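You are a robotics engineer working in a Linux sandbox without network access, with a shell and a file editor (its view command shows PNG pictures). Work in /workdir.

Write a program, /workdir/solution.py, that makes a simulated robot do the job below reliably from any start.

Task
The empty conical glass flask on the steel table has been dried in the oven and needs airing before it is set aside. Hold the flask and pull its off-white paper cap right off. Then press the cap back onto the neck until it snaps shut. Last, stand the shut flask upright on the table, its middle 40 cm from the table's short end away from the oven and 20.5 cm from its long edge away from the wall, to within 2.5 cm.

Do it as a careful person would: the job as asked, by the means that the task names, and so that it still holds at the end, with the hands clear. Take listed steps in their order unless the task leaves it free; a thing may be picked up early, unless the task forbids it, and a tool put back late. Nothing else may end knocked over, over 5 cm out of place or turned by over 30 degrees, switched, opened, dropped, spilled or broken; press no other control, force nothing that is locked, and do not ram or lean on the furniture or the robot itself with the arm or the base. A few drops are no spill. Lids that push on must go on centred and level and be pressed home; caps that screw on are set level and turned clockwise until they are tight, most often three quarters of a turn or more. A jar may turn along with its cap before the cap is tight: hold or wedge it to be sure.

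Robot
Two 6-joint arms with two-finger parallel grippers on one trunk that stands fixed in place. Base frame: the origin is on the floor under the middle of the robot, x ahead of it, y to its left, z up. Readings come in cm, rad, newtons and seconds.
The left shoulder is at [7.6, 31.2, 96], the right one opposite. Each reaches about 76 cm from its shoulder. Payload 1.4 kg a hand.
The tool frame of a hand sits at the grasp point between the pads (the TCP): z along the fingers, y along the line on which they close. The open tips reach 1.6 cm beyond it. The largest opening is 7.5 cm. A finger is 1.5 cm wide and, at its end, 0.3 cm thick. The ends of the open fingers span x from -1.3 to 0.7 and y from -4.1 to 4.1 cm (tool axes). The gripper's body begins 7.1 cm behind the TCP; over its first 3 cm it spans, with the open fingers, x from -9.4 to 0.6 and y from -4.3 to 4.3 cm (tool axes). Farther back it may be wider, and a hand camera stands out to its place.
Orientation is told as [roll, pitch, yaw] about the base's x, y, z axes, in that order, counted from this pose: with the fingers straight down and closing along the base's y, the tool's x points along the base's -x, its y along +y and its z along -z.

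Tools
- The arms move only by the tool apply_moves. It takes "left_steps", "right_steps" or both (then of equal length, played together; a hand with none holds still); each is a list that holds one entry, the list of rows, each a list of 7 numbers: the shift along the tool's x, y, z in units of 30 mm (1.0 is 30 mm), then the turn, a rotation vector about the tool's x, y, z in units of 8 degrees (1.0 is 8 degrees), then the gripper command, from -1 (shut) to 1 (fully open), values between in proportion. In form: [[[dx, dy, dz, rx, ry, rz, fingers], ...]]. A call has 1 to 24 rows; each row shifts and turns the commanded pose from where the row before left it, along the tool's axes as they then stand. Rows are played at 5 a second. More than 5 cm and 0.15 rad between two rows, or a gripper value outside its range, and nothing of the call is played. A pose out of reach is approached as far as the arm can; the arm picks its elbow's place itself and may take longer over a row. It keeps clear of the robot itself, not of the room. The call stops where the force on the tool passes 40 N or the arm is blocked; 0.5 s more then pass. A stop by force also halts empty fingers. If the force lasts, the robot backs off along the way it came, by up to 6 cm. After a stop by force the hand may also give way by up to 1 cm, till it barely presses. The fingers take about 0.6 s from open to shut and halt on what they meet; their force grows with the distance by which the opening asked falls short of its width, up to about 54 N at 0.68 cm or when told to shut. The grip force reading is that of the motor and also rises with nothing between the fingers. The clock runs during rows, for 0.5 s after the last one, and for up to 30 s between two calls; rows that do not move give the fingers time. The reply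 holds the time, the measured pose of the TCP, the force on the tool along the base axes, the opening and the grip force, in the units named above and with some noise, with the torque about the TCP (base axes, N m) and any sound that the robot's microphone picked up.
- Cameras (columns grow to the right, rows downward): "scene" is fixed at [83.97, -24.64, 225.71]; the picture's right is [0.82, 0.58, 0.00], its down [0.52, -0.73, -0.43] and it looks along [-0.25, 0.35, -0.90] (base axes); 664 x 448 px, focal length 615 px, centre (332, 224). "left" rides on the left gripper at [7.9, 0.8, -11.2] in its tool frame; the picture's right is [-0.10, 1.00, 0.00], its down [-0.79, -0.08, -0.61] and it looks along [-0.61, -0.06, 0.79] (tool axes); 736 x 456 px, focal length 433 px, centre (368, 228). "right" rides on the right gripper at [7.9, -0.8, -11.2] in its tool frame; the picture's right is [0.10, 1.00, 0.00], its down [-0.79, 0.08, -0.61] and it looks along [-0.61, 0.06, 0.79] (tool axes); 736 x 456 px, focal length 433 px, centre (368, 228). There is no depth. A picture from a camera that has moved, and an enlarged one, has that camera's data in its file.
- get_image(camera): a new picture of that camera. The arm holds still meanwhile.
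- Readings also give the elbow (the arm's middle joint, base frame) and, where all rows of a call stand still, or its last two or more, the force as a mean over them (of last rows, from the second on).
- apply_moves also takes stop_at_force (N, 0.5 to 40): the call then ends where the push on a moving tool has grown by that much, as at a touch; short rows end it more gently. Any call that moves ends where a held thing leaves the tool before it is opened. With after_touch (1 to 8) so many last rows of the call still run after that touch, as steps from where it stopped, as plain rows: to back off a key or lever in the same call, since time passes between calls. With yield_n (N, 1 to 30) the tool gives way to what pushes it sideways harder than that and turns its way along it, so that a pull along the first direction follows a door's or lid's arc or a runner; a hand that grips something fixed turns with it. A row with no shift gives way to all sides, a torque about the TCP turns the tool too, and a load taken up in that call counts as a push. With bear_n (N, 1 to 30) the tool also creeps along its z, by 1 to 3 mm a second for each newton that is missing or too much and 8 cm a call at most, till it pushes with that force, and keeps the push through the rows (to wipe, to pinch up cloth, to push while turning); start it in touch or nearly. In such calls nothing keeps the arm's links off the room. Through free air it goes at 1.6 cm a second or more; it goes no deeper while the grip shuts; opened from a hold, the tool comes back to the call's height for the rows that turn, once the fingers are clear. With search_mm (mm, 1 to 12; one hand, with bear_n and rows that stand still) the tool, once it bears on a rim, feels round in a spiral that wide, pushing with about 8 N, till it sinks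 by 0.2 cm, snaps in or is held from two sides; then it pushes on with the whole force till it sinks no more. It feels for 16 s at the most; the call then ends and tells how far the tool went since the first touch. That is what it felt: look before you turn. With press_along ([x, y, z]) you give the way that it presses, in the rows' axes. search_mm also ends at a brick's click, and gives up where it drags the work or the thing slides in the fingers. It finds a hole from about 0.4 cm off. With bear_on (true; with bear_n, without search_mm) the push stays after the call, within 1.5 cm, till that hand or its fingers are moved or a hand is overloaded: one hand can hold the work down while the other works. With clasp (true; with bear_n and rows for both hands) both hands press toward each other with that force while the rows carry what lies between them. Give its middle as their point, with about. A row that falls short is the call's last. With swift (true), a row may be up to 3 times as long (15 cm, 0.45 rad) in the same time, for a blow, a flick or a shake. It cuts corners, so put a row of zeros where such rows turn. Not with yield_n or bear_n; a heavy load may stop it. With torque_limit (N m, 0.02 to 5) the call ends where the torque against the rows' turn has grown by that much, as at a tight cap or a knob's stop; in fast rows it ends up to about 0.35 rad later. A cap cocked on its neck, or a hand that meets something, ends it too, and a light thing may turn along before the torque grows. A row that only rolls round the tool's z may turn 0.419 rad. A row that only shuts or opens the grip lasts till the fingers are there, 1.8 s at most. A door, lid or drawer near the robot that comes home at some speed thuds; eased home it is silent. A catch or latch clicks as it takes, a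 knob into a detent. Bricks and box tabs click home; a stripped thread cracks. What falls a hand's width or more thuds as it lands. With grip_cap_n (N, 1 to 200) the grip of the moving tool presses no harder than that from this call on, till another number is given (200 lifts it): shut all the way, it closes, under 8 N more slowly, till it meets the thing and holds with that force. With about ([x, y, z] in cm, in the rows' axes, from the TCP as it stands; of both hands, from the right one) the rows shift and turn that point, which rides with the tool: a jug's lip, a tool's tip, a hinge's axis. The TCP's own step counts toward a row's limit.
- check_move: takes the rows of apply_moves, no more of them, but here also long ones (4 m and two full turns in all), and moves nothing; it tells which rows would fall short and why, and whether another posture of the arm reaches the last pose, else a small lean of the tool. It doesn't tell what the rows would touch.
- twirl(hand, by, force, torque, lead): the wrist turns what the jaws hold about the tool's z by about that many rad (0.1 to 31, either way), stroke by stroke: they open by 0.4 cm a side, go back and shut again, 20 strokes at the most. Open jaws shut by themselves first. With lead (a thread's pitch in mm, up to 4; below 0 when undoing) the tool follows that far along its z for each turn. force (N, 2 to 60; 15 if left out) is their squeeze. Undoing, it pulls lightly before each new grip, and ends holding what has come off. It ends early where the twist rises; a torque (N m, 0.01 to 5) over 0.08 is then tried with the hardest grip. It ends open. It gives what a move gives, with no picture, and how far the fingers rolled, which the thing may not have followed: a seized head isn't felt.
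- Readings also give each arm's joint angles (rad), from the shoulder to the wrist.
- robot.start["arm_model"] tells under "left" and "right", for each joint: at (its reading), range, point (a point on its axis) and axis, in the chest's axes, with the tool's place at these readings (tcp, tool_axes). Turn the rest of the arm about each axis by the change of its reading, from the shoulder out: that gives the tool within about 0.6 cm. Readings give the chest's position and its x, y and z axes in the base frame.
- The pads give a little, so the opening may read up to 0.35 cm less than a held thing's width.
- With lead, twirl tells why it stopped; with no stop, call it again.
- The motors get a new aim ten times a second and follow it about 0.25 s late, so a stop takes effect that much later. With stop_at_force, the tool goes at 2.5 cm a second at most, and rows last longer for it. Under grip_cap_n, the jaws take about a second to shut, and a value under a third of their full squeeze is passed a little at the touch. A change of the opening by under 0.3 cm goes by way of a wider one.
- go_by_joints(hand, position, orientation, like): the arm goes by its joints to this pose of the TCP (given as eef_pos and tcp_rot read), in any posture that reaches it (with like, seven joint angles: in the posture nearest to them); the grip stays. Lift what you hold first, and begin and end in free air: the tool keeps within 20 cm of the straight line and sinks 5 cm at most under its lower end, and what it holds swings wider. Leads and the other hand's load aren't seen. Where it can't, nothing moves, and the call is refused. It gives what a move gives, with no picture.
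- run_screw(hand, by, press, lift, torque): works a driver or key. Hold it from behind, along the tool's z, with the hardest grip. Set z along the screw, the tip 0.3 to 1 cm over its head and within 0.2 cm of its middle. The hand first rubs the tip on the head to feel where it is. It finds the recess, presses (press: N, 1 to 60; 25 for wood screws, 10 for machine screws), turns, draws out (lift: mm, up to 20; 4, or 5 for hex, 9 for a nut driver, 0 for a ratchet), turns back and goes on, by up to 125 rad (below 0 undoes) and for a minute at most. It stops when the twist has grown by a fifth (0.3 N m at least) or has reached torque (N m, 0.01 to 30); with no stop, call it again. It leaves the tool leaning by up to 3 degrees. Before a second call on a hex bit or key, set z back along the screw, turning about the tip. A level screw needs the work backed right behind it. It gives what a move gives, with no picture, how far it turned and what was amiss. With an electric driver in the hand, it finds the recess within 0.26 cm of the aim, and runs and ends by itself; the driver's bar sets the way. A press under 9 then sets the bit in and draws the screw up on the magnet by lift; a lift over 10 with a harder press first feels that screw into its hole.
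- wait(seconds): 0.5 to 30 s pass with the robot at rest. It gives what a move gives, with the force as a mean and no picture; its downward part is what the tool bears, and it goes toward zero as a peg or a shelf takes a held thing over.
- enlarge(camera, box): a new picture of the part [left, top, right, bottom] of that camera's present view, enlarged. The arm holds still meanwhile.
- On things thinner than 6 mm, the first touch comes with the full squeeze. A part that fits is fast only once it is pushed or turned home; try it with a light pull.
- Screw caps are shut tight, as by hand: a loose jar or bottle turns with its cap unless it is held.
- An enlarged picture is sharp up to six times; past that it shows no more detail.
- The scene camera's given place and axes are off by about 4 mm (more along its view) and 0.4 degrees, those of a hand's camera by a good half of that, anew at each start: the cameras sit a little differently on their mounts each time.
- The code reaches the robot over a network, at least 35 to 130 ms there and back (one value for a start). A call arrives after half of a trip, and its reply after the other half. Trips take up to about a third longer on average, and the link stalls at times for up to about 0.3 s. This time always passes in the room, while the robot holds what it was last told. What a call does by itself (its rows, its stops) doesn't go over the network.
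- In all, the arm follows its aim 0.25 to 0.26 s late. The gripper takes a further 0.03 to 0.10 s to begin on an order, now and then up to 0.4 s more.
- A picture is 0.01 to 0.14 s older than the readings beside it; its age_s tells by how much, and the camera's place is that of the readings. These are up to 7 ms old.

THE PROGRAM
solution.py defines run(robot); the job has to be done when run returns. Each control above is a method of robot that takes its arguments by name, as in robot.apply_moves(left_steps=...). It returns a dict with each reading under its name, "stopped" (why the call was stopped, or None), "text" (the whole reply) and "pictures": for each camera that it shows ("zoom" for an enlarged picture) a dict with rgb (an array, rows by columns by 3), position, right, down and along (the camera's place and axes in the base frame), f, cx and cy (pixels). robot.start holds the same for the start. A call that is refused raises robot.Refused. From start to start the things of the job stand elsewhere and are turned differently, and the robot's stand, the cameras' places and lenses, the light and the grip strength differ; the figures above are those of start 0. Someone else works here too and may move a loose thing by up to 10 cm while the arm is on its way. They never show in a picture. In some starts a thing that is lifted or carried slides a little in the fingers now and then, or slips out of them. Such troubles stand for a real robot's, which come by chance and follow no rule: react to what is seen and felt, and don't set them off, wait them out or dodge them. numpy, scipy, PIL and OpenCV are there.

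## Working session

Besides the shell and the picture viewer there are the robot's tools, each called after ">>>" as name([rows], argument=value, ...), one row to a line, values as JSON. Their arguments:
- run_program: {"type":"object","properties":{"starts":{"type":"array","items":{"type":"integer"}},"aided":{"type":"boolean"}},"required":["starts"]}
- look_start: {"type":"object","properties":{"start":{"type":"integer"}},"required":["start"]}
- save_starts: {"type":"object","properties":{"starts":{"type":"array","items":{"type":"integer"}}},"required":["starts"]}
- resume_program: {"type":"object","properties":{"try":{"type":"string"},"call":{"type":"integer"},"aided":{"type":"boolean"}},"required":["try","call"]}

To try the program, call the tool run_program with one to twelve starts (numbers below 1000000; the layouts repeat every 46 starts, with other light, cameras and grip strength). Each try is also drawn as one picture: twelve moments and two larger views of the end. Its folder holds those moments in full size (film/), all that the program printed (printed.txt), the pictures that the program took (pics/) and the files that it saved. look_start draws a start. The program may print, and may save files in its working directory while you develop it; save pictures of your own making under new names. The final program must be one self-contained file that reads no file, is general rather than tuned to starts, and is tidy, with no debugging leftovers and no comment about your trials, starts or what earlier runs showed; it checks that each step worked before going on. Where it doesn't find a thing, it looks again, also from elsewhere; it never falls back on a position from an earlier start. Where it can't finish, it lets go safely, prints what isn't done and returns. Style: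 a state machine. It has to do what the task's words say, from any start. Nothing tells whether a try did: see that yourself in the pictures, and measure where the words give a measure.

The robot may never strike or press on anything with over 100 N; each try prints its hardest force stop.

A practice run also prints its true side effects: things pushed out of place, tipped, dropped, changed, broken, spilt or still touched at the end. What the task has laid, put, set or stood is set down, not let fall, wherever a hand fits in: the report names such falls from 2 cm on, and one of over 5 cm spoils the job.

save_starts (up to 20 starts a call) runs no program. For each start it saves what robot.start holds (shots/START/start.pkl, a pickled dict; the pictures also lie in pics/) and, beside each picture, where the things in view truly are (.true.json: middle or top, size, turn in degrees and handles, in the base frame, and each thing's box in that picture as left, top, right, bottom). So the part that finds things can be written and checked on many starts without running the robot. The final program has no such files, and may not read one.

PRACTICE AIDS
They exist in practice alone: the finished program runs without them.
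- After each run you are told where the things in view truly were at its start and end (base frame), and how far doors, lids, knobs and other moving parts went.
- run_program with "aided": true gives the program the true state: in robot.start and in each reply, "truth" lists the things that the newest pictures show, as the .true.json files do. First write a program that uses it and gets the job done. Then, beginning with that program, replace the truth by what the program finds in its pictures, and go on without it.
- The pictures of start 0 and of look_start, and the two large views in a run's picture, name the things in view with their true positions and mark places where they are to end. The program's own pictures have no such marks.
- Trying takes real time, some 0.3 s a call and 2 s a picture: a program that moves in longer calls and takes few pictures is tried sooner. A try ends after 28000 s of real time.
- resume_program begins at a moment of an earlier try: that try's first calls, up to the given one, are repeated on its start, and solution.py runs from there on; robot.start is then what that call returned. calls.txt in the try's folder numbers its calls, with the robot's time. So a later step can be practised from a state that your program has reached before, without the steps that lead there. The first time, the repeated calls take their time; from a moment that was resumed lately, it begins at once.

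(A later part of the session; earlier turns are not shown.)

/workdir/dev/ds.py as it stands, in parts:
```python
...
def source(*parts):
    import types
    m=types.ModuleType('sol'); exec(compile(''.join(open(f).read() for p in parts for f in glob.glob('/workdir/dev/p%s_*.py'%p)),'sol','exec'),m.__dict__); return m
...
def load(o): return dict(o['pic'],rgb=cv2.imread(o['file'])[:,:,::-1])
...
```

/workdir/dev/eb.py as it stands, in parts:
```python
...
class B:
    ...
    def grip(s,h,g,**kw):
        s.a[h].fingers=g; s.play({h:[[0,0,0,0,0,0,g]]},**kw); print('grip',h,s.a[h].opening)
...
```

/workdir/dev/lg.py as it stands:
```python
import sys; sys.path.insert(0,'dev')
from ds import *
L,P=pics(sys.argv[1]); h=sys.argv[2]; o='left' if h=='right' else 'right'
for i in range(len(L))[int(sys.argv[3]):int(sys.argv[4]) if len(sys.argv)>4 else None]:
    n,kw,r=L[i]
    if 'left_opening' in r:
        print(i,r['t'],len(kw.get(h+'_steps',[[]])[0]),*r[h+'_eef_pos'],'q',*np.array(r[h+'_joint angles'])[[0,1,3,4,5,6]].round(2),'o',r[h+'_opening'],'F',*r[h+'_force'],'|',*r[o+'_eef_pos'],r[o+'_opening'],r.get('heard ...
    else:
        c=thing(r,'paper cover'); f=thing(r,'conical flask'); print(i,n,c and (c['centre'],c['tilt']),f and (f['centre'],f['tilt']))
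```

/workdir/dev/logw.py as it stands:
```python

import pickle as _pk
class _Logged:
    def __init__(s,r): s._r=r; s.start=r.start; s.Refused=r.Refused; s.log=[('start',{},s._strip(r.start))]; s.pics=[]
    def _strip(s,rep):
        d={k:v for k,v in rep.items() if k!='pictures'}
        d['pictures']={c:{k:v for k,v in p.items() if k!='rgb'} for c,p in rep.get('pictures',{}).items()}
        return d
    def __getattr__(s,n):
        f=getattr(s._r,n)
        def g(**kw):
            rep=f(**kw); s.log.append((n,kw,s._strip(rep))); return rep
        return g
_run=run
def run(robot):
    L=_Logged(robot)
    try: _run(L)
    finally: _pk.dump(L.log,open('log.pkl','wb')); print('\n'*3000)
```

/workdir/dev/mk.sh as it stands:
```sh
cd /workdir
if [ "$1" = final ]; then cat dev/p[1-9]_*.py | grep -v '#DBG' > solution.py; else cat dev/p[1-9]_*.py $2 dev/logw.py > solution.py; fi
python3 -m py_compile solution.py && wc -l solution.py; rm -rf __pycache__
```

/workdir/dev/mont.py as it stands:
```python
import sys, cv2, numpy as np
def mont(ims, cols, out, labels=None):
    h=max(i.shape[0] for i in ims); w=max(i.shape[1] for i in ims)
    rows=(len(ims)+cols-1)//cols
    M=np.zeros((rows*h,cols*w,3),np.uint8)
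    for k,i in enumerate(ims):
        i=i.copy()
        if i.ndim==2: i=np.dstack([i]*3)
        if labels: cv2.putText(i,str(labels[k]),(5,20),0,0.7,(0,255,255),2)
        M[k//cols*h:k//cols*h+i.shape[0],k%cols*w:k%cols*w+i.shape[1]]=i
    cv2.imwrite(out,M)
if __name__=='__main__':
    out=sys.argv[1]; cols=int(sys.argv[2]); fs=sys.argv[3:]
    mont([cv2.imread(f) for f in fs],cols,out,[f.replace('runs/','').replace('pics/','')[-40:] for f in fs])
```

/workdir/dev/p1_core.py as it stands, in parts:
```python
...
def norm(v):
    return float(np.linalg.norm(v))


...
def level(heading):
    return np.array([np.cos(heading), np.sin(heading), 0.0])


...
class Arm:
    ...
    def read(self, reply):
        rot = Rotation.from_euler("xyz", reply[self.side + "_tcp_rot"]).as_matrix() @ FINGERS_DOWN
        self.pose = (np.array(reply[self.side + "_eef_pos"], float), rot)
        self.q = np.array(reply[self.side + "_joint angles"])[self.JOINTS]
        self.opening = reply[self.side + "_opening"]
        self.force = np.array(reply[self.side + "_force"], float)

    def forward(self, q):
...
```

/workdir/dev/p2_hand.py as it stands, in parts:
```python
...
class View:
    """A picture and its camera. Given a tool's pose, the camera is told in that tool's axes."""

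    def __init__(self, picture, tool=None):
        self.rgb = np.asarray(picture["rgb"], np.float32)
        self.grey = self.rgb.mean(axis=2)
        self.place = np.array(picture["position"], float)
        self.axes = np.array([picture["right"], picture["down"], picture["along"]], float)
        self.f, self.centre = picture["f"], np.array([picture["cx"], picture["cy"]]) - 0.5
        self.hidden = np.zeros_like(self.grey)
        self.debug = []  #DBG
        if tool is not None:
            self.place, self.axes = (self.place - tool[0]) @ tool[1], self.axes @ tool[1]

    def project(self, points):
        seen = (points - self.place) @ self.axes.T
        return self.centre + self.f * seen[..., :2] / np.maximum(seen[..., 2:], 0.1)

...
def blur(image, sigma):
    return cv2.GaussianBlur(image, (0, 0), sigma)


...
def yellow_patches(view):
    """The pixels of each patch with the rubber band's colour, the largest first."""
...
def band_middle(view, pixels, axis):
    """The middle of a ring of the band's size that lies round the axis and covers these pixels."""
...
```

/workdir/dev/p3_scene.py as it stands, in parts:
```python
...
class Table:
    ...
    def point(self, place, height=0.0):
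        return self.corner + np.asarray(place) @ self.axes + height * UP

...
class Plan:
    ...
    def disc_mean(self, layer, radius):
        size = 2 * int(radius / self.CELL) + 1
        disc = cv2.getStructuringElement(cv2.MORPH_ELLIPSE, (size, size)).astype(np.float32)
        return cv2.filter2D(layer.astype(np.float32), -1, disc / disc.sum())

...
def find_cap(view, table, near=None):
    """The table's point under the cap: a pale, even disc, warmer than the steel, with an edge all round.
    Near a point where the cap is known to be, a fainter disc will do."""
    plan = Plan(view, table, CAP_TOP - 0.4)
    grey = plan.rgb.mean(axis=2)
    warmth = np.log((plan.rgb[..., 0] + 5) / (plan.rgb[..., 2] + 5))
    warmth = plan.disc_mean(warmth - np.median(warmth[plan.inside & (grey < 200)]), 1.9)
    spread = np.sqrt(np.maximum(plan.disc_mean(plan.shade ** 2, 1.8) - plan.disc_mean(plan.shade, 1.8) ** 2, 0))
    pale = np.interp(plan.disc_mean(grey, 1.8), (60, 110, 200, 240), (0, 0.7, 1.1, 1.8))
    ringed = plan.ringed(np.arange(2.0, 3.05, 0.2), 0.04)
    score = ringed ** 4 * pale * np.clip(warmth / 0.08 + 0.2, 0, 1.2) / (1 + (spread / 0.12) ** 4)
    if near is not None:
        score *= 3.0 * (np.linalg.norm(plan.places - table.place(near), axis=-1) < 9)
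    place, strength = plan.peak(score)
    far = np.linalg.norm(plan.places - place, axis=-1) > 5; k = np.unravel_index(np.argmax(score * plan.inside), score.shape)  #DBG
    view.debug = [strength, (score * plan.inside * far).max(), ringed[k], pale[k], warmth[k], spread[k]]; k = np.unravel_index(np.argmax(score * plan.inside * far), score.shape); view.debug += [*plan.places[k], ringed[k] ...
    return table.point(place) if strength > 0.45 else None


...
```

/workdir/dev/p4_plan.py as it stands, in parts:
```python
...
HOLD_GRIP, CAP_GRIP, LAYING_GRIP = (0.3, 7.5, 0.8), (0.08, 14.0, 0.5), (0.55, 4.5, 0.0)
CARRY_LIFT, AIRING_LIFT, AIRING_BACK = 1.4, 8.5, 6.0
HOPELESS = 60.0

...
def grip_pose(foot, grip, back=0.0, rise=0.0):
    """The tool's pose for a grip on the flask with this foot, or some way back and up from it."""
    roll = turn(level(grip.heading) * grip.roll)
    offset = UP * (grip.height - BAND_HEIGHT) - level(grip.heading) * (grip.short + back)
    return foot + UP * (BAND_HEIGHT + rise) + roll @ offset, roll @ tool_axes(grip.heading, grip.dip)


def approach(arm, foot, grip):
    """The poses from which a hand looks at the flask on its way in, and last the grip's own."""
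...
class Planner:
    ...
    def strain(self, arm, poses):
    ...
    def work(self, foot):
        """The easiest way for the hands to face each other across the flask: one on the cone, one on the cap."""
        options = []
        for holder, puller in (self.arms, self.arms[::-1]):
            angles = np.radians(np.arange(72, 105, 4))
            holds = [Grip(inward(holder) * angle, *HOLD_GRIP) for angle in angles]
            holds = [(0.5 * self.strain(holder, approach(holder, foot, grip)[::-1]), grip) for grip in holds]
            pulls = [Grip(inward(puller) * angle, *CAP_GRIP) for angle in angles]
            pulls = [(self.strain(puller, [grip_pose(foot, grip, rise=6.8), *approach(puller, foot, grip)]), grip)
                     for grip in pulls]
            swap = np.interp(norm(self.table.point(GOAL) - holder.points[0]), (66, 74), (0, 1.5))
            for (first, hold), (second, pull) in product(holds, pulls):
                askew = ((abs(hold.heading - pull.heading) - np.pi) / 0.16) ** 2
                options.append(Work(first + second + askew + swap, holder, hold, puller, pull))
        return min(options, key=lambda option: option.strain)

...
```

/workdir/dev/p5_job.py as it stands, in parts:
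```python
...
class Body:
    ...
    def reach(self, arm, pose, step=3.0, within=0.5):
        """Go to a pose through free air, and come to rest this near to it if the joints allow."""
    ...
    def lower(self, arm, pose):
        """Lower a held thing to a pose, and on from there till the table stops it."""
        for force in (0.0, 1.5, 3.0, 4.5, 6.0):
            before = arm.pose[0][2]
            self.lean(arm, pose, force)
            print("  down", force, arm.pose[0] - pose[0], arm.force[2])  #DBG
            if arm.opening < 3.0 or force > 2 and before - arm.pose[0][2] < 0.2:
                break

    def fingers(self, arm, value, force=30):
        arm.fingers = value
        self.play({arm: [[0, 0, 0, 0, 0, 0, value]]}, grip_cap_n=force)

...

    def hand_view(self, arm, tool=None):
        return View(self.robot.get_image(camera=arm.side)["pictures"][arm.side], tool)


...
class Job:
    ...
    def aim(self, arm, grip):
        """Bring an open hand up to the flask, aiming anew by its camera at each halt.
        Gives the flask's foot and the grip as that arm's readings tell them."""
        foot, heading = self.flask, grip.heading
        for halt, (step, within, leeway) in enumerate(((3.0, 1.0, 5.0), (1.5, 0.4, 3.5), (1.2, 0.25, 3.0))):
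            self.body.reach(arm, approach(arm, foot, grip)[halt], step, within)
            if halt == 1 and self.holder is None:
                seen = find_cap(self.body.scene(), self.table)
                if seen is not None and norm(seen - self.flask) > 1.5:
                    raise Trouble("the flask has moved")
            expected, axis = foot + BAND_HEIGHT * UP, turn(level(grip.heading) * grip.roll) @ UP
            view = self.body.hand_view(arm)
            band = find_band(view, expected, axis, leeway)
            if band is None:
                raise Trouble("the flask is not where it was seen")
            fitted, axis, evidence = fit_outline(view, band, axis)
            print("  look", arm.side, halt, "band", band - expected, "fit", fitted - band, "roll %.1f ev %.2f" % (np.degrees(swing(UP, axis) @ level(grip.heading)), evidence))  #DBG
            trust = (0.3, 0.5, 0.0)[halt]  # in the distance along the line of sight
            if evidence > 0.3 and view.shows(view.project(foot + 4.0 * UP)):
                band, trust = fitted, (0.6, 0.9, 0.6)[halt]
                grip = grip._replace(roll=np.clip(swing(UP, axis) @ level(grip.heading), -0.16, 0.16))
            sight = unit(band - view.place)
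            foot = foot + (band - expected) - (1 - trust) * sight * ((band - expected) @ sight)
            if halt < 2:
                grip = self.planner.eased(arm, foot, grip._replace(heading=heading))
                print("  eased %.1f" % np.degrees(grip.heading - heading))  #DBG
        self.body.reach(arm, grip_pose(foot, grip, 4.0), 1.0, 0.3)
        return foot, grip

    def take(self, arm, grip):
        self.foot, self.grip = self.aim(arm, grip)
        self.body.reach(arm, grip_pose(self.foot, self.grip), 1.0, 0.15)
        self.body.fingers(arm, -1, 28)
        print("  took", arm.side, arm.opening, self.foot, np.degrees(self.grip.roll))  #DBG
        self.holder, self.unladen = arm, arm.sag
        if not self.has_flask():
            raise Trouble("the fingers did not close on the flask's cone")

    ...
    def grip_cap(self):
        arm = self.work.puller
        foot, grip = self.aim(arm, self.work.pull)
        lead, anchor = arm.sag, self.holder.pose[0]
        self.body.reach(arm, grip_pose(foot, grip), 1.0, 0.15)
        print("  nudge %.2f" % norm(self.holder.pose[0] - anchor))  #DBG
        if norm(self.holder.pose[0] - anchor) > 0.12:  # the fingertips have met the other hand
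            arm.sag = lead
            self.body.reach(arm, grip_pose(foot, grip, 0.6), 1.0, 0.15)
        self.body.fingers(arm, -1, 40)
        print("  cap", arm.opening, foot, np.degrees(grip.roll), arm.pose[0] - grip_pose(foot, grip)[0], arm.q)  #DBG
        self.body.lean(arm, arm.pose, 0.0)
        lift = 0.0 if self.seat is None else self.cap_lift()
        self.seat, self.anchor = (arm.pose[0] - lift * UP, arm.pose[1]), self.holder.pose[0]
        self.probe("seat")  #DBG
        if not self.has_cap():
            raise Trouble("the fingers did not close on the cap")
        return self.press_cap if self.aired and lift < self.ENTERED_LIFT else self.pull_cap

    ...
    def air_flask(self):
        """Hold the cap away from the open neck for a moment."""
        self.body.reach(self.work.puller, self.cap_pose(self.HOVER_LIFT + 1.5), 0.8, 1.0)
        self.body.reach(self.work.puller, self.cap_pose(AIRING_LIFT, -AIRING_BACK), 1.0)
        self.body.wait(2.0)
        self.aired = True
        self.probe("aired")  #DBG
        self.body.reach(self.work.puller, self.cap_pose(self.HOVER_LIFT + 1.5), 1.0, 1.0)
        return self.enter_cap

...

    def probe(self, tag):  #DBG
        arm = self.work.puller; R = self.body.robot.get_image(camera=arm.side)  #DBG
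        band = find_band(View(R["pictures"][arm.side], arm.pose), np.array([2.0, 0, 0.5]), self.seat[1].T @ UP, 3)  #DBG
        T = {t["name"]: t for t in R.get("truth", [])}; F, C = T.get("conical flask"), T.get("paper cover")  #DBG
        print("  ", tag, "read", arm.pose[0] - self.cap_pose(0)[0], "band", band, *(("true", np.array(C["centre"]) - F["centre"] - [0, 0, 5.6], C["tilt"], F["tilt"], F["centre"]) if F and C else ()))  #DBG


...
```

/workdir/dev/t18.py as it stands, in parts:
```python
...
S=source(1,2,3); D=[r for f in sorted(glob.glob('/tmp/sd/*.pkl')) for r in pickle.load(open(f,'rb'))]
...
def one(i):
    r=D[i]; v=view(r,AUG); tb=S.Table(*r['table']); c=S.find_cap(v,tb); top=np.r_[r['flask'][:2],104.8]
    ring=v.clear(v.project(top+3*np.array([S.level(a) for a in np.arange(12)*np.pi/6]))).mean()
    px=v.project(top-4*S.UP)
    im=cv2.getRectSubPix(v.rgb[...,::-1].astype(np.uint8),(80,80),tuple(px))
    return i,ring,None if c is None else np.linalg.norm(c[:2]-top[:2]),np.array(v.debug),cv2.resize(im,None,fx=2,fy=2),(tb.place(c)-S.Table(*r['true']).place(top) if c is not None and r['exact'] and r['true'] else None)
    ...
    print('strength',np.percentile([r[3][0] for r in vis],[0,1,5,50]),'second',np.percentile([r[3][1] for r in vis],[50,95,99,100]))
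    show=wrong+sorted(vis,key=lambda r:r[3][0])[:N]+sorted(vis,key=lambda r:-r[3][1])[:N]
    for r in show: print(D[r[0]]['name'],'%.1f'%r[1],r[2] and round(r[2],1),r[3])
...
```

View /workdir/dev/m1.png

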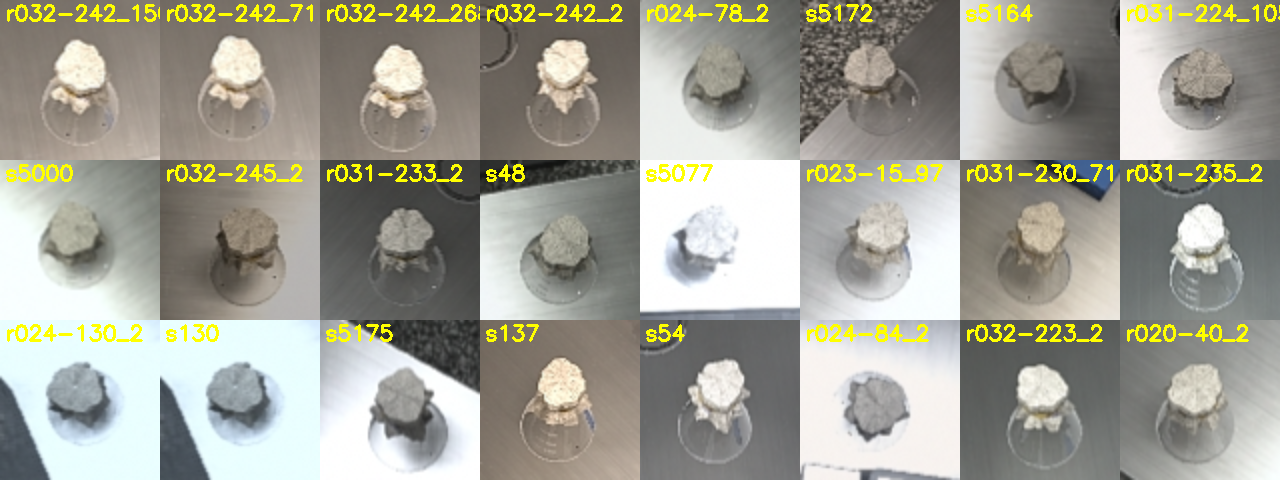

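```bash
cd /workdir/dev; OMP_NUM_THREADS=1 python3 t18.py 1 1 | head -3; cd ..; python3 - <<'E'
def sub(f,a,b):
    s=open(f).read(); assert s.count(a)==1,(f,a,s.count(a)); open(f,'w').write(s.replace(a,b))
sub('dev/p3_scene.py','''a pale, even disc, warmer than the steel, with an edge all round.
    Near a point where the cap is known to be, a fainter disc will do."""''','''a pale, even disc, warmer or much brighter than the steel, with an
    edge all round. Near a point where the cap is known to be, a fainter disc will do."""''')
sub('dev/p3_scene.py','''    score = ringed ** 4 * pale * np.clip(warmth / 0.08 + 0.2, 0, 1.2) / (1 + (spread / 0.12) ** 4)
''','''    glow = np.interp(plan.disc_mean(plan.shade, 1.8) - plan.disc_mean(plan.shade, 6.0), (0.05, 0.3), (0, 0.8))
    score = ringed ** 4 * pale * np.clip(warmth / 0.08 + 0.2, glow, 1.2) / (1 + (spread / 0.12) ** 4)
''')
E
cd dev; for a in 0 2; do OMP_NUM_THREADS=1 python3 t18.py $a 1 | head -3; done;  OMP_NUM_THREADS=1 python3 t18.py 1 8; cd ..; python3 dev/lg.py 032_start242 left 205 228
```

```text
428 visible 428 missed 24 wrong 1
err [ 0.1  -0.05] [0.21 0.17] [0.63 0.64 0.65 0.68 0.71 0.71]
strength [0.13 0.23 0.38 1.05] second [0.15 0.31 0.44 0.57]
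428 visible 428 missed 0 wrong 0
err [ 0.11 -0.06] [0.19 0.17] [0.61 0.62 0.67 0.7  0.71 0.72]
strength [0.6  0.7  0.83 1.05] second [0.21 0.34 0.44 0.46]
428 visible 428 missed 8 wrong 1
err [ 0.11 -0.06] [0.2  0.17] [0.6  0.63 0.71 0.74 0.75 0.75]
strength [0.25 0.41 0.7  1.09] second [0.21 0.38 0.57 0.72]
428 visible 428 missed 9 wrong 2
err [ 0.11 -0.06] [0.19 0.17] [0.57 0.62 0.65 0.68 0.71 0.71]
strength [0.24 0.35 0.68 1.09] second [0.22 0.39 0.52 0.66]
r023_start15_97 1.0 4.6 [ 0.5   0.43  1.    1.02  0.03  0.09 40.8  21.6   0.8   1.8   0.03  0.03]
r032_start240_101 1.0 28.5 [ 0.47  0.43  0.78  1.8  -0.12  0.07 56.8  49.2   0.76  1.8  -0.09  0.07]
s24 1.0 None [ 0.24  0.23  1.    0.82  0.01  0.03 58.6  50.2   0.78  0.94 -0.02  0.06]
r024_start75_2 1.0 None [ 0.24  0.23  0.64  1.8  -0.16  0.04 24.4   1.2   1.    0.79  0.02  0.11]
s26 1.0 None [ 0.27  0.22  0.81  1.04 -0.01  0.08 49.4  56.6   0.63  1.8  -0.03  0.  ]
s55 1.0 None [ 0.32  0.21  0.7   1.8  -0.09  0.07 14.2  18.8   1.    0.7   0.01  0.03]
r032_start239_2 1.0 None [ 0.35  0.34  0.84  0.9  -0.01  0.05 58.4  40.    0.82  1.02 -0.02  0.06]
r031_start231_129 1.0 None [ 0.35  0.23  1.    1.01  0.05  0.13 12.6  13.4   1.    0.84  0.01  0.04]
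s39 1.0 None [ 0.4   0.3   0.74  1.79 -0.01  0.07 11.2  14.8   1.    0.9   0.01  0.04]
r021_start38_2 1.0 None [ 0.43  0.33  0.83  1.27 -0.03  0.04 53.2  51.4   0.74  1.38 -0.04  0.03]
r023_start29_2 1.0 0.4 [ 2.05  0.66  1.    1.8   0.08  0.04 58.8  52.8   0.87  1.49 -0.01  0.03]
r023_start29_114 1.0 0.0 [ 1.76  0.58  1.    1.54  0.08  0.04 58.8  52.8   0.87  1.29 -0.01  0.03]
s47 1.0 0.7 [ 1.59  0.57  1.    1.4   0.08  0.06 44.2  53.4   0.72  1.8   0.09  0.01]
r021_start38_111 1.0 0.2 [ 0.58  0.52  0.97  1.8  -0.09  0.01 58.8  51.4   0.83  1.5  -0.03  0.04]
s29 1.0 0.4 [ 1.6   0.52  1.    1.48  0.08  0.06 58.8  52.8   0.87  1.14 -0.01  0.03]
s5115 1.0 1.0 [ 1.07  0.51  0.98  1.09  0.07  0.05 59.8  43.2   0.7   1.8   0.1   0.04]
s31 1.0 0.3 [ 1.13  0.49  1.    1.02  0.07  0.04 47.6  56.8   0.69  1.8   0.08  0.01]
r032_start240_2 1.0 0.4 [ 0.75  0.46  1.    1.58  0.01  0.05 56.8  43.4   0.78  1.8  -0.15  0.08]
205 260.9 1 64.38 4.41 97.35 q 0.4 0.67 1.42 -0.18 1.54 0.06 o 7.5 F 0.1 -0.1 1.8 | 36.09 -28.91 111.25 7.43  
206 261.6 1 64.39 4.44 97.37 q 0.4 0.67 1.42 -0.18 1.54 0.06 o 7.5 F -3.7 1.5 -0.4 | 36.09 -28.91 111.25 7.43  
207 263.2 1 64.39 4.47 97.38 q 0.4 0.67 1.42 -0.18 1.54 0.06 o 5.64 F 1.0 0.4 0.3 | 36.08 -28.89 111.26 7.43  
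208 264.4 3 64.18 4.49 97.55 q 0.4 0.67 1.4 -0.13 1.54 0.06 o 5.64 F -0.2 0.3 -2.4 | 36.08 -28.89 111.26 7.43  
209 265.3 2 64.21 4.6 97.61 q 0.4 0.66 1.4 -0.12 1.54 0.06 o 5.64 F -0.3 -0.4 -3.5 | 36.08 -28.89 111.26 7.43  
210 266.3 2 64.09 4.48 97.78 q 0.4 0.66 1.4 -0.12 1.54 0.06 o 5.64 F 1.7 -0.2 -3.8 | 36.09 -28.89 111.27 7.43  
211 267.3 2 64.12 4.55 98.13 q 0.4 0.66 1.4 -0.12 1.54 0.06 o 5.64 F 6.9 -2.9 -2.1 | 36.09 -28.89 111.27 7.43  
212 268.3 2 65.68 4.08 98.94 q 0.4 0.71 1.31 -0.1 1.55 0.06 o 5.64 F -8.9 3.1 -1.7 | 36.09 -28.89 111.27 7.43  
213 269.4 3 67.82 3.68 98.62 q 0.39 0.81 1.12 -0.01 1.54 0.06 o 5.64 F -14.3 5.0 -2.9 | 36.09 -28.89 111.28 7.43  
214 271.2 3 70.34 2.94 100.53 q 0.39 0.92 0.89 0.06 1.54 0.06 o 4.31 F -6.7 1.3 0.0 | 36.09 -28.89 111.28 7.43  
215 272.2 0 70.34 2.94 100.54 q 0.39 0.92 0.89 0.06 1.55 0.06 o 4.3 F -5.0 1.4 0.5 | 36.1 -28.89 111.28 7.43  
216 273.2 0 70.35 2.94 100.54 q 0.39 0.92 0.89 0.06 1.55 0.06 o 4.3 F -5.9 1.5 0.2 | 32.89 -30.94 111.34 7.43  
217 275.4 8 71.2 2.62 100.75 q 0.39 0.92 0.98 -0.12 1.55 0.06 o 4.3 F 4.1 -1.7 5.0 | 32.88 -30.95 111.33 7.43  
218 277.8 9 71.21 2.54 100.66 q 0.39 0.92 0.99 -0.13 1.54 0.06 o 4.3 F -3.4 1.2 4.8 | 32.87 -30.95 111.32 7.43  
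219 280.2 9 70.78 2.77 98.92 q 0.39 0.92 1.0 -0.1 1.55 0.06 o 4.6 F 2.4 -1.5 6.0 | 32.87 -30.95 111.31 7.43  
220 282.3 5 70.86 2.72 99.2 q 0.39 0.92 1.0 -0.11 1.55 0.06 o 4.6 F 1.1 -1.3 1.7 | 32.88 -30.93 111.3 7.43  stopped in row 5 (left hand): the arm was blocked; the commanded pose is now the measured one
221 283.3 2 70.85 2.72 99.2 q 0.39 0.92 1.0 -0.11 1.55 0.06 o 4.6 F -3.0 -0.5 -1.4 | 32.88 -30.93 111.3 7.43  
222 284.2 1 70.87 2.77 99.11 q 0.39 0.92 1.01 -0.12 1.55 0.06 o 7.51 F 3.9 -1.1 0.0 | 32.88 -30.93 111.3 7.43  
223 286.8 10 60.07 7.64 103.93 q 0.38 0.38 1.7 -0.28 1.55 0.06 o 7.51 F 5.5 -2.8 -0.3 | 32.88 -30.93 111.3 7.43  
224 290.0 13 32.97 30.89 111.08 q -0.37 -0.45 1.85 1.01 0.86 -0.64 o 7.51 F 1.2 -2.0 -4.8 | 32.88 -30.93 111.3 7.43  
225 get_image None None
226 292.3 7 48.92 20.04 113.13 q 0.16 0.35 0.9 1.22 1.32 -0.3 o 7.51 F -8.4 1.6 -8.0 | 49.1 -19.86 113.27 7.43  
227 get_image None None
```

View /workdir/dev/m1.png

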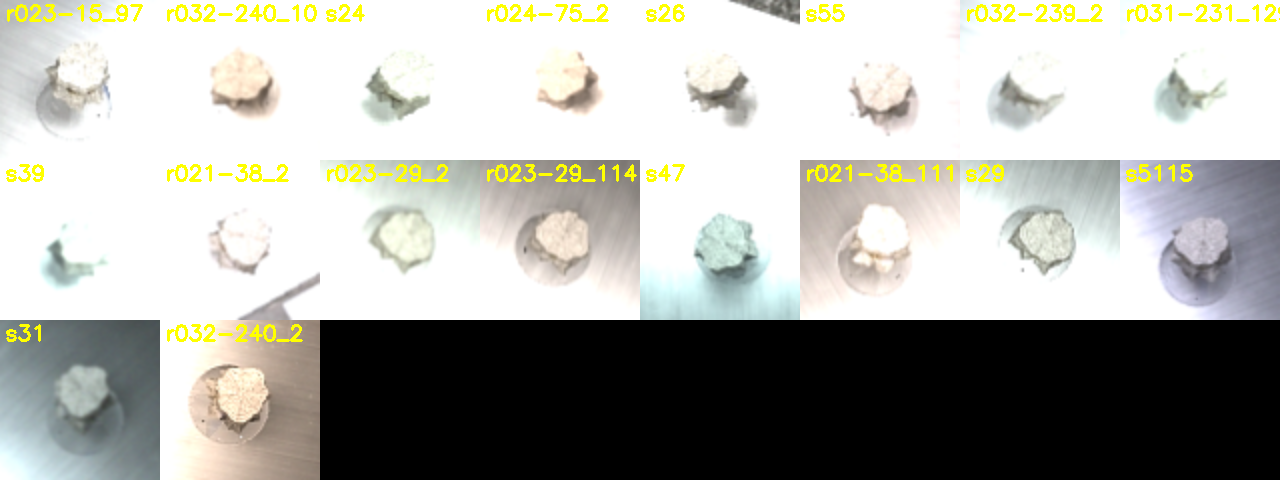

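```bash
cd /workdir/dev; python3 - <<'E'
s=open('t18.py').read()
s=s.replace("px=v.project(top-4*S.UP)","px=v.project(top-4*S.UP) if len(sys.argv)<4 else v.project(tb.point(v.debug[6:8],14.8))")
s=s.replace("show=wrong+sorted(vis,key=lambda r:r[3][0])[:N]+","show=wrong+sorted(vis,key=lambda r:r[3][0])[:N*(len(sys.argv)<4)]+")
open('t18.py','w').write(s)
E
OMP_NUM_THREADS=1 python3 t18.py 0 24 false | cut -c1-130
```

```text
428 visible 428 missed 0 wrong 0
err [ 0.11 -0.06] [0.19 0.17] [0.61 0.62 0.67 0.7  0.71 0.72]
strength [0.6  0.7  0.83 1.05] second [0.21 0.34 0.44 0.46]
r023_start29_2 1.0 0.4 [ 1.19  0.46  1.    1.07  0.08  0.06 58.8  52.8   0.87  0.99 -0.01  0.03]
r023_start29_114 1.0 0.0 [ 1.18  0.46  1.    1.05  0.08  0.06 58.8  52.8   0.87  1.   -0.01  0.03]
r024_start69_154 1.0 0.0 [ 1.16  0.45  1.    1.05  0.08  0.06 57.4  20.8   0.85  1.8  -0.01  0.03]
s29 1.0 0.4 [ 1.17  0.45  1.    1.06  0.08  0.06 58.8  52.8   0.87  0.98 -0.01  0.03]
r024_start69_2 1.0 1.0 [ 1.19  0.44  1.    1.07  0.08  0.06 57.4  20.8   0.85  1.8  -0.01  0.03]
s5115 1.0 1.0 [ 0.93  0.44  0.98  0.9   0.07  0.05 59.8  44.2   0.76  1.73  0.01  0.06]
s10 1.0 0.6 [ 0.99  0.42  1.    0.9   0.07  0.04 59.6  46.8   0.73  1.8  -0.05  0.01]
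r023_start10_2 1.0 0.6 [ 0.99  0.41  1.    0.9   0.07  0.04 59.4  46.8   0.73  1.8  -0.05  0.01]
r023_start10_111 1.0 0.0 [ 1.02  0.41  1.    0.93  0.07  0.04 59.6  48.2   0.73  1.8  -0.04  0.03]
s5077 1.0 1.2 [ 1.04  0.4   0.85  1.72  0.09  0.05 32.8   1.    0.66  1.8   0.13  0.04]
s148 1.0 0.5 [ 0.87  0.38  1.    0.88  0.07  0.05 57.8  44.2   0.77  1.58 -0.03  0.07]
s31 1.0 0.3 [ 1.01  0.38  1.    0.9   0.08  0.06 48.   56.8   0.73  1.67 -0.01  0.03]
s5083 1.0 0.5 [ 1.    0.37  1.    1.01  0.07  0.06 36.4   6.2   0.72  1.78 -0.02  0.04]
s121 1.0 0.3 [ 0.97  0.37  1.    0.91  0.08  0.06 57.2  53.4   0.87  0.82 -0.01  0.05]
r023_start15_97 1.0 0.0 [ 0.82  0.37  0.91  1.19  0.07  0.06 40.   16.    1.    0.83  0.03  0.08]
r031_start235_2 1.0 0.6 [ 1.74  0.37  1.    1.8   0.06  0.04 54.2   5.    0.78  1.64 -0.02  0.01]
r031_start235_77 1.0 0.0 [ 1.71  0.36  1.    1.8   0.06  0.03 54.2   5.    0.78  1.64 -0.02  0.01]
r031_start230_71 1.0 0.0 [ 1.02  0.36  1.    1.    0.07  0.07 40.6  15.4   0.99  0.69  0.05  0.1 ]
s5052 1.0 0.3 [ 0.88  0.35  1.    0.89  0.08  0.08 57.2  52.6   0.89  0.74 -0.02  0.05]
s47 1.0 0.7 [ 1.12  0.35  1.    1.    0.08  0.06 43.4  53.4   0.74  1.44  0.    0.03]
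s56 1.0 0.6 [ 1.14  0.35  1.    0.97  0.08  0.05 58.2  42.2   0.73  1.61 -0.01  0.04]
r024_start84_2 1.0 0.6 [ 1.06  0.35  1.    0.93  0.08  0.05 59.   53.    0.88  0.81 -0.01  0.03]
r024_start121_2 1.0 0.3 [ 0.98  0.34  1.    0.9   0.08  0.06 57.4  53.2   0.86  0.82 -0.01  0.05]
r024_start121_122 1.0 0.0 [ 0.99  0.34  1.    0.89  0.08  0.06 57.4  53.4   0.86  0.81 -0.01  0.06]
```

View /workdir/dev/m1.png

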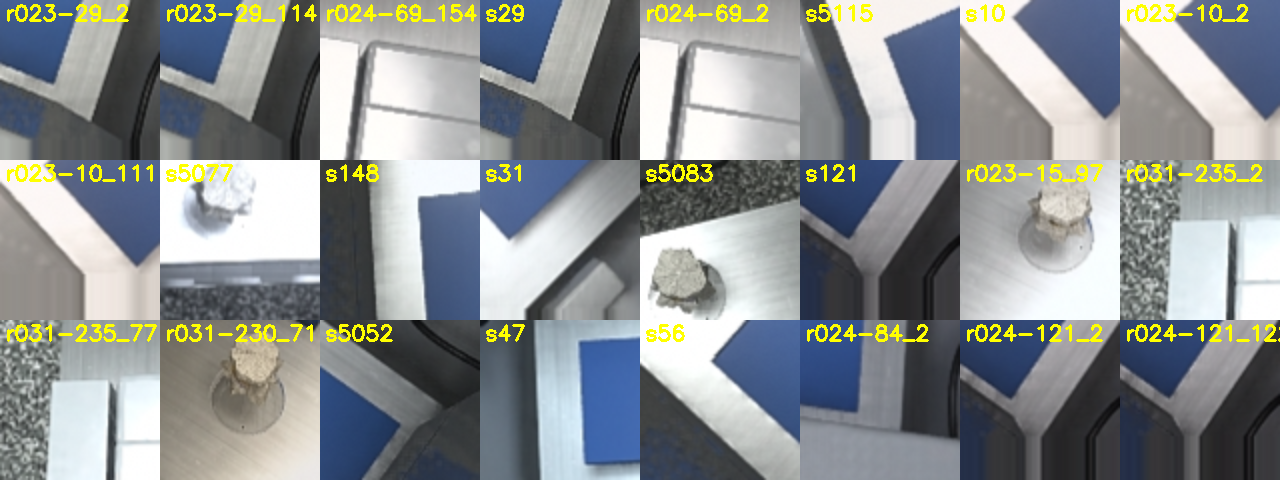

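```bash
cd /workdir; cat > dev/ed.py <<'E'
def sub(f,a,b):
    f='/workdir/dev/'+{1:'p1_core',2:'p2_hand',3:'p3_scene',4:'p4_plan',5:'p5_job'}[f]+'.py'
    s=open(f).read(); assert s.count(a)==1,(f,a,s.count(a)); open(f,'w').write(s.replace(a,b))
E
grep -n "class View" dev/p*.py; cd dev; python3 - <<'E'
from ed import sub
sub(3,"np.clip(warmth / 0.08 + 0.2, glow, 1.2)","np.clip(warmth / 0.08 + 0.2, glow * ringed ** 8, 1.2)")
sub(2,'''    """A picture and its camera. Given a tool's pose, the camera is told in that tool's axes."""

    def __init__(self, picture, tool=None):''','''    """A picture, its camera and the parts of it that the robot hides."""

    def __init__(self, picture):''')
sub(2,'''        if tool is not None:
            self.place, self.axes = (self.place - tool[0]) @ tool[1], self.axes @ tool[1]
''','')
sub(1,'''reply[self.side + "_force"], float)
''','''reply[self.side + "_force"], float)  #DBG
''')
sub(5,'''    def hand_view(self, arm, tool=None):
        return View(self.robot.get_image(camera=arm.side)["pictures"][arm.side], tool)''','''    def hand_view(self, arm):
        return View(self.robot.get_image(camera=arm.side)["pictures"][arm.side])''')
s=open('p5_job.py').read()
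L=s.split('\n'); i=next(k for k,l in enumerate(L) if 'def probe' in l)
del L[i-1:i+5]
L=[l for l in L if 'self.probe(' not in l]
open('p5_job.py','w').write('\n'.join(L).replace('self.HOVER_LIFT + 1.5','RAISED_LIFT'))
sub(5,'''        self.foot, self.grip = self.aim(arm, grip)
        self.body.reach(arm, grip_pose(self.foot, self.grip), 1.0, 0.15)
        self.body.fingers(arm, -1, 28)
        print("  took", arm.side, arm.opening, self.foot, np.degrees(self.grip.roll))  #DBG
''','''        """Close a hand on the flask's cone."""
        self.foot, grip = self.aim(arm, grip)
        pose = grip_pose(self.foot, grip)
        self.body.reach(arm, pose, 1.0, 0.15)
        self.grip = grip._replace(short=grip.short + (pose[0] - arm.pose[0]) @ level(grip.heading))
        self.body.fingers(arm, -1, 28)
        print("  took", arm.side, arm.opening, self.foot, np.degrees(self.grip.roll), "short %.2f" % self.grip.short)  #DBG
''')
sub(4,'''CARRY_LIFT, AIRING_LIFT, AIRING_BACK = 1.4, 8.5, 6.0
HOPELESS = 60.0''','''CARRY_LIFT = 1.4  # of the flask over the table
RAISED_LIFT, AIRING_LIFT, AIRING_BACK = 6.8, 8.5, 6.0  # of the cap from its seat
HOPELESS = 60.0  # a strain''')
sub(4,'''            pulls = [(self.strain(puller, [grip_pose(foot, grip, rise=6.8), *approach(puller, foot, grip)]), grip)
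''','''            pulls = [(self.strain(puller, [grip_pose(foot, grip, 0.0, RAISED_LIFT), *approach(puller, foot, grip)]), grip)
''')
sub(5,'''            if arm.opening < 3.0 or force > 2 and before - arm.pose[0][2] < 0.2:
''','''            pushing = force > 2 or arm.pose[0][2] > pose[0][2] + 1.5
            if arm.opening < 3.0 or pushing and before - arm.pose[0][2] < 0.2:
''')
sub(5,"if seen is not None and norm(seen - self.flask) > 1.5:","if seen is not None and 1.5 < norm(seen - self.flask) < 15:")
E
OMP_NUM_THREADS=1 python3 t18.py 0 2 | cut -c1-130;  OMP_NUM_THREADS=1 python3 t18.py 1 1 | head -5 | cut -c1-130; cd ..; sh dev/mk.sh dev
```

```text
dev/p2_hand.py:4:class View:
428 visible 428 missed 0 wrong 0
err [ 0.11 -0.06] [0.19 0.17] [0.61 0.62 0.67 0.7  0.71 0.72]
strength [0.6  0.7  0.83 1.05] second [0.11 0.28 0.33 0.4 ]
r024_start78_2 1.0 0.2 [ 0.6   0.02  0.91  0.88  0.07  0.06 30.4   1.6   1.    0.29  0.04  0.21]
s5172 1.0 0.7 [ 0.63  0.1   1.    0.95  0.06  0.09 33.6   8.4   0.9   0.72  0.01  0.09]
s5077 1.0 1.2 [ 1.04  0.4   0.85  1.72  0.09  0.05 32.8   1.    0.66  1.8   0.13  0.04]
r023_start15_97 1.0 0.0 [ 0.82  0.37  0.91  1.19  0.07  0.06 40.   16.    1.    0.83  0.03  0.08]
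428 visible 428 missed 10 wrong 1
err [ 0.11 -0.06] [0.19 0.17] [0.57 0.62 0.65 0.68 0.71 0.71]
strength [0.21 0.24 0.68 1.09] second [0.16 0.32 0.44 0.57]
r023_start15_97 1.0 4.6 [ 0.5   0.43  1.    1.02  0.03  0.09 40.8  21.6   0.8   1.8   0.03  0.03]
s55 1.0 None [ 0.21  0.16  1.    0.7   0.01  0.03 43.4  16.2   0.81  1.79  0.    0.07]
1112 solution.py
```

```bash
cd /workdir/dev; cat > t19.py <<'E'
from ds import *
from multiprocessing import Pool
S=source(1,2,3)
def loadf(f):
    j=json.load(open(f[:-3]+'json')); j['rgb']=cv2.imread(f)[...,::-1]; return j
def one(f):
    v=S.View(loadf(f))
    for p in S.yellow_patches(v):
        b=S.band_middle(v,p,S.UP)
        if b is None or not 10<S.norm(b-v.place)<38 or not 97<b[2]<106: continue
        rgb=S.blur(v.rgb,0.8); rgb=rgb/np.median((rgb+1)/(rgb.mean(2,keepdims=True)+1),axis=(0,1))
        x0,y0=p.min(0); x1,y1=p.max(0)
        r,g,bl=rgb[y0:y1+1,x0:x1+1].reshape(-1,3).T
        y=((r+g)/2-bl)/((r+g)/2+12); k=np.argsort(-y)[:len(p)//2]
        hue=((g-bl)/np.maximum(r-bl,.1))[k]
        return f,np.sort(y)[-25],np.percentile(hue,20),np.percentile(hue,80),np.median(r[k]),S.norm(b-v.place)
runs={d.split('start')[-1]:d for d in sorted(glob.glob('/workdir/runs/0[123]*')) if d[14:17]>'016'}
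fs=[f for d in runs.values() for f in glob.glob(d+'/pics/*_[lr]*.png') if '/000_' not in f]
with Pool(2) as p: R=[r for r in p.map(one,fs,chunksize=16) if r]
A=np.array([r[1:] for r in R]); print(len(fs),len(R)); print(np.percentile(A,[0,1,5,50,95,99,100],axis=0).T)
ims=[];names=[]
for col,sg in ((0,1),(1,1),(2,-1)):
    seen=set()
    for i in np.argsort(sg*A[:,col]):
        key=R[i][0].split('/')[3]
        if key in seen: continue
        seen.add(key); print(R[i][0][14:],A[i])
        ims.append(cv2.resize(cv2.imread(R[i][0])[::-1,::-1][120:400,230:510],(240,240))); names.append(key)
        if len(seen)==5: break
mont(ims,5,'m1.png',names)
E
time OMP_NUM_THREADS=1 python3 t19.py
```

```text
1245 1031
[[  0.45   0.49   0.52   0.6    0.66   0.68   0.7 ]
 [  0.65   0.67   0.69   0.72   0.73   0.74   0.75]
 [  0.7    0.71   0.72   0.74   0.76   0.76   0.78]
 [ 19.93  25.82  30.97  50.66  92.42 107.24 128.37]
 [ 12.42  12.53  12.86  21.69  31.12  32.79  37.13]]
031_start234/pics/005_left.png [ 0.45  0.69  0.72 59.38 30.2 ]
021_start4/pics/005_left.png [ 0.45  0.7   0.72 61.51 31.17]
030_start215/pics/005_left.png [ 0.46  0.68  0.72 30.54 30.  ]
032_start244/pics/005_left.png [ 0.46  0.67  0.7  76.28 29.07]
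028_start11/pics/014_right.png [ 0.47  0.69  0.71 71.92 30.28]
032_start240/pics/045_right.png [ 0.68  0.65  0.71 45.58 20.28]
020_start40/pics/039_right.png [ 0.7   0.66  0.71 53.15 20.15]
026_start205/pics/042_left.png [ 0.58  0.66  0.71 27.43 20.77]
030_start215/pics/010_left.png [ 0.49  0.66  0.72 20.28 19.78]
021_start1/pics/160_left.png [ 0.56  0.66  0.73 25.74 20.71]
031_start233/pics/060_left.png [ 0.59  0.74  0.78 31.85 13.08]
020_start13/pics/038_left.png [ 0.56  0.72  0.77 31.71 23.12]
024_start59/pics/094_left.png [ 0.6   0.74  0.77 40.76 12.86]
032_start241/pics/030_left.png [ 0.6   0.73  0.77 47.23 12.76]
024_start105/pics/090_left.png [ 0.58  0.73  0.77 34.54 12.92]
real	1m13.833s
user	1m44.995s
sys	0m29.920s
```

View /workdir/dev/m1.png

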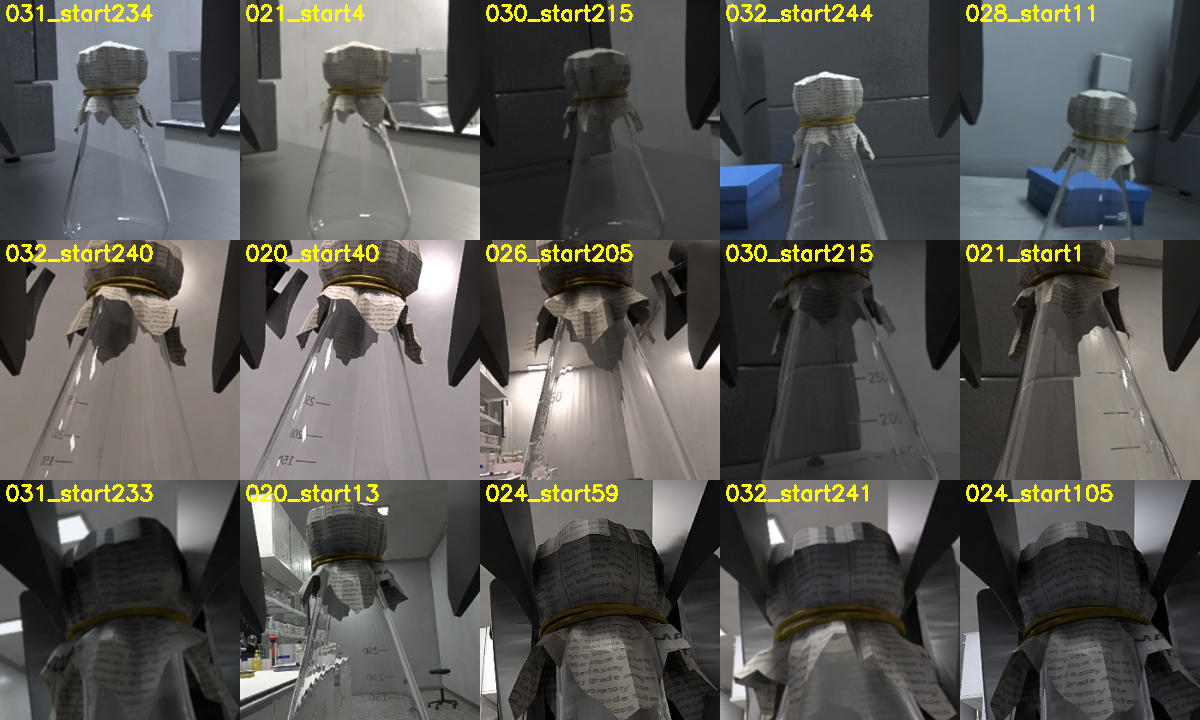

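```bash
cd /workdir/dev; python3 - <<'E'
from ed import sub
sub(2,"yellow > 0.38","yellow > 0.35")
E
cd ..; sh dev/mk.sh dev
```

```text
1112 solution.py
```

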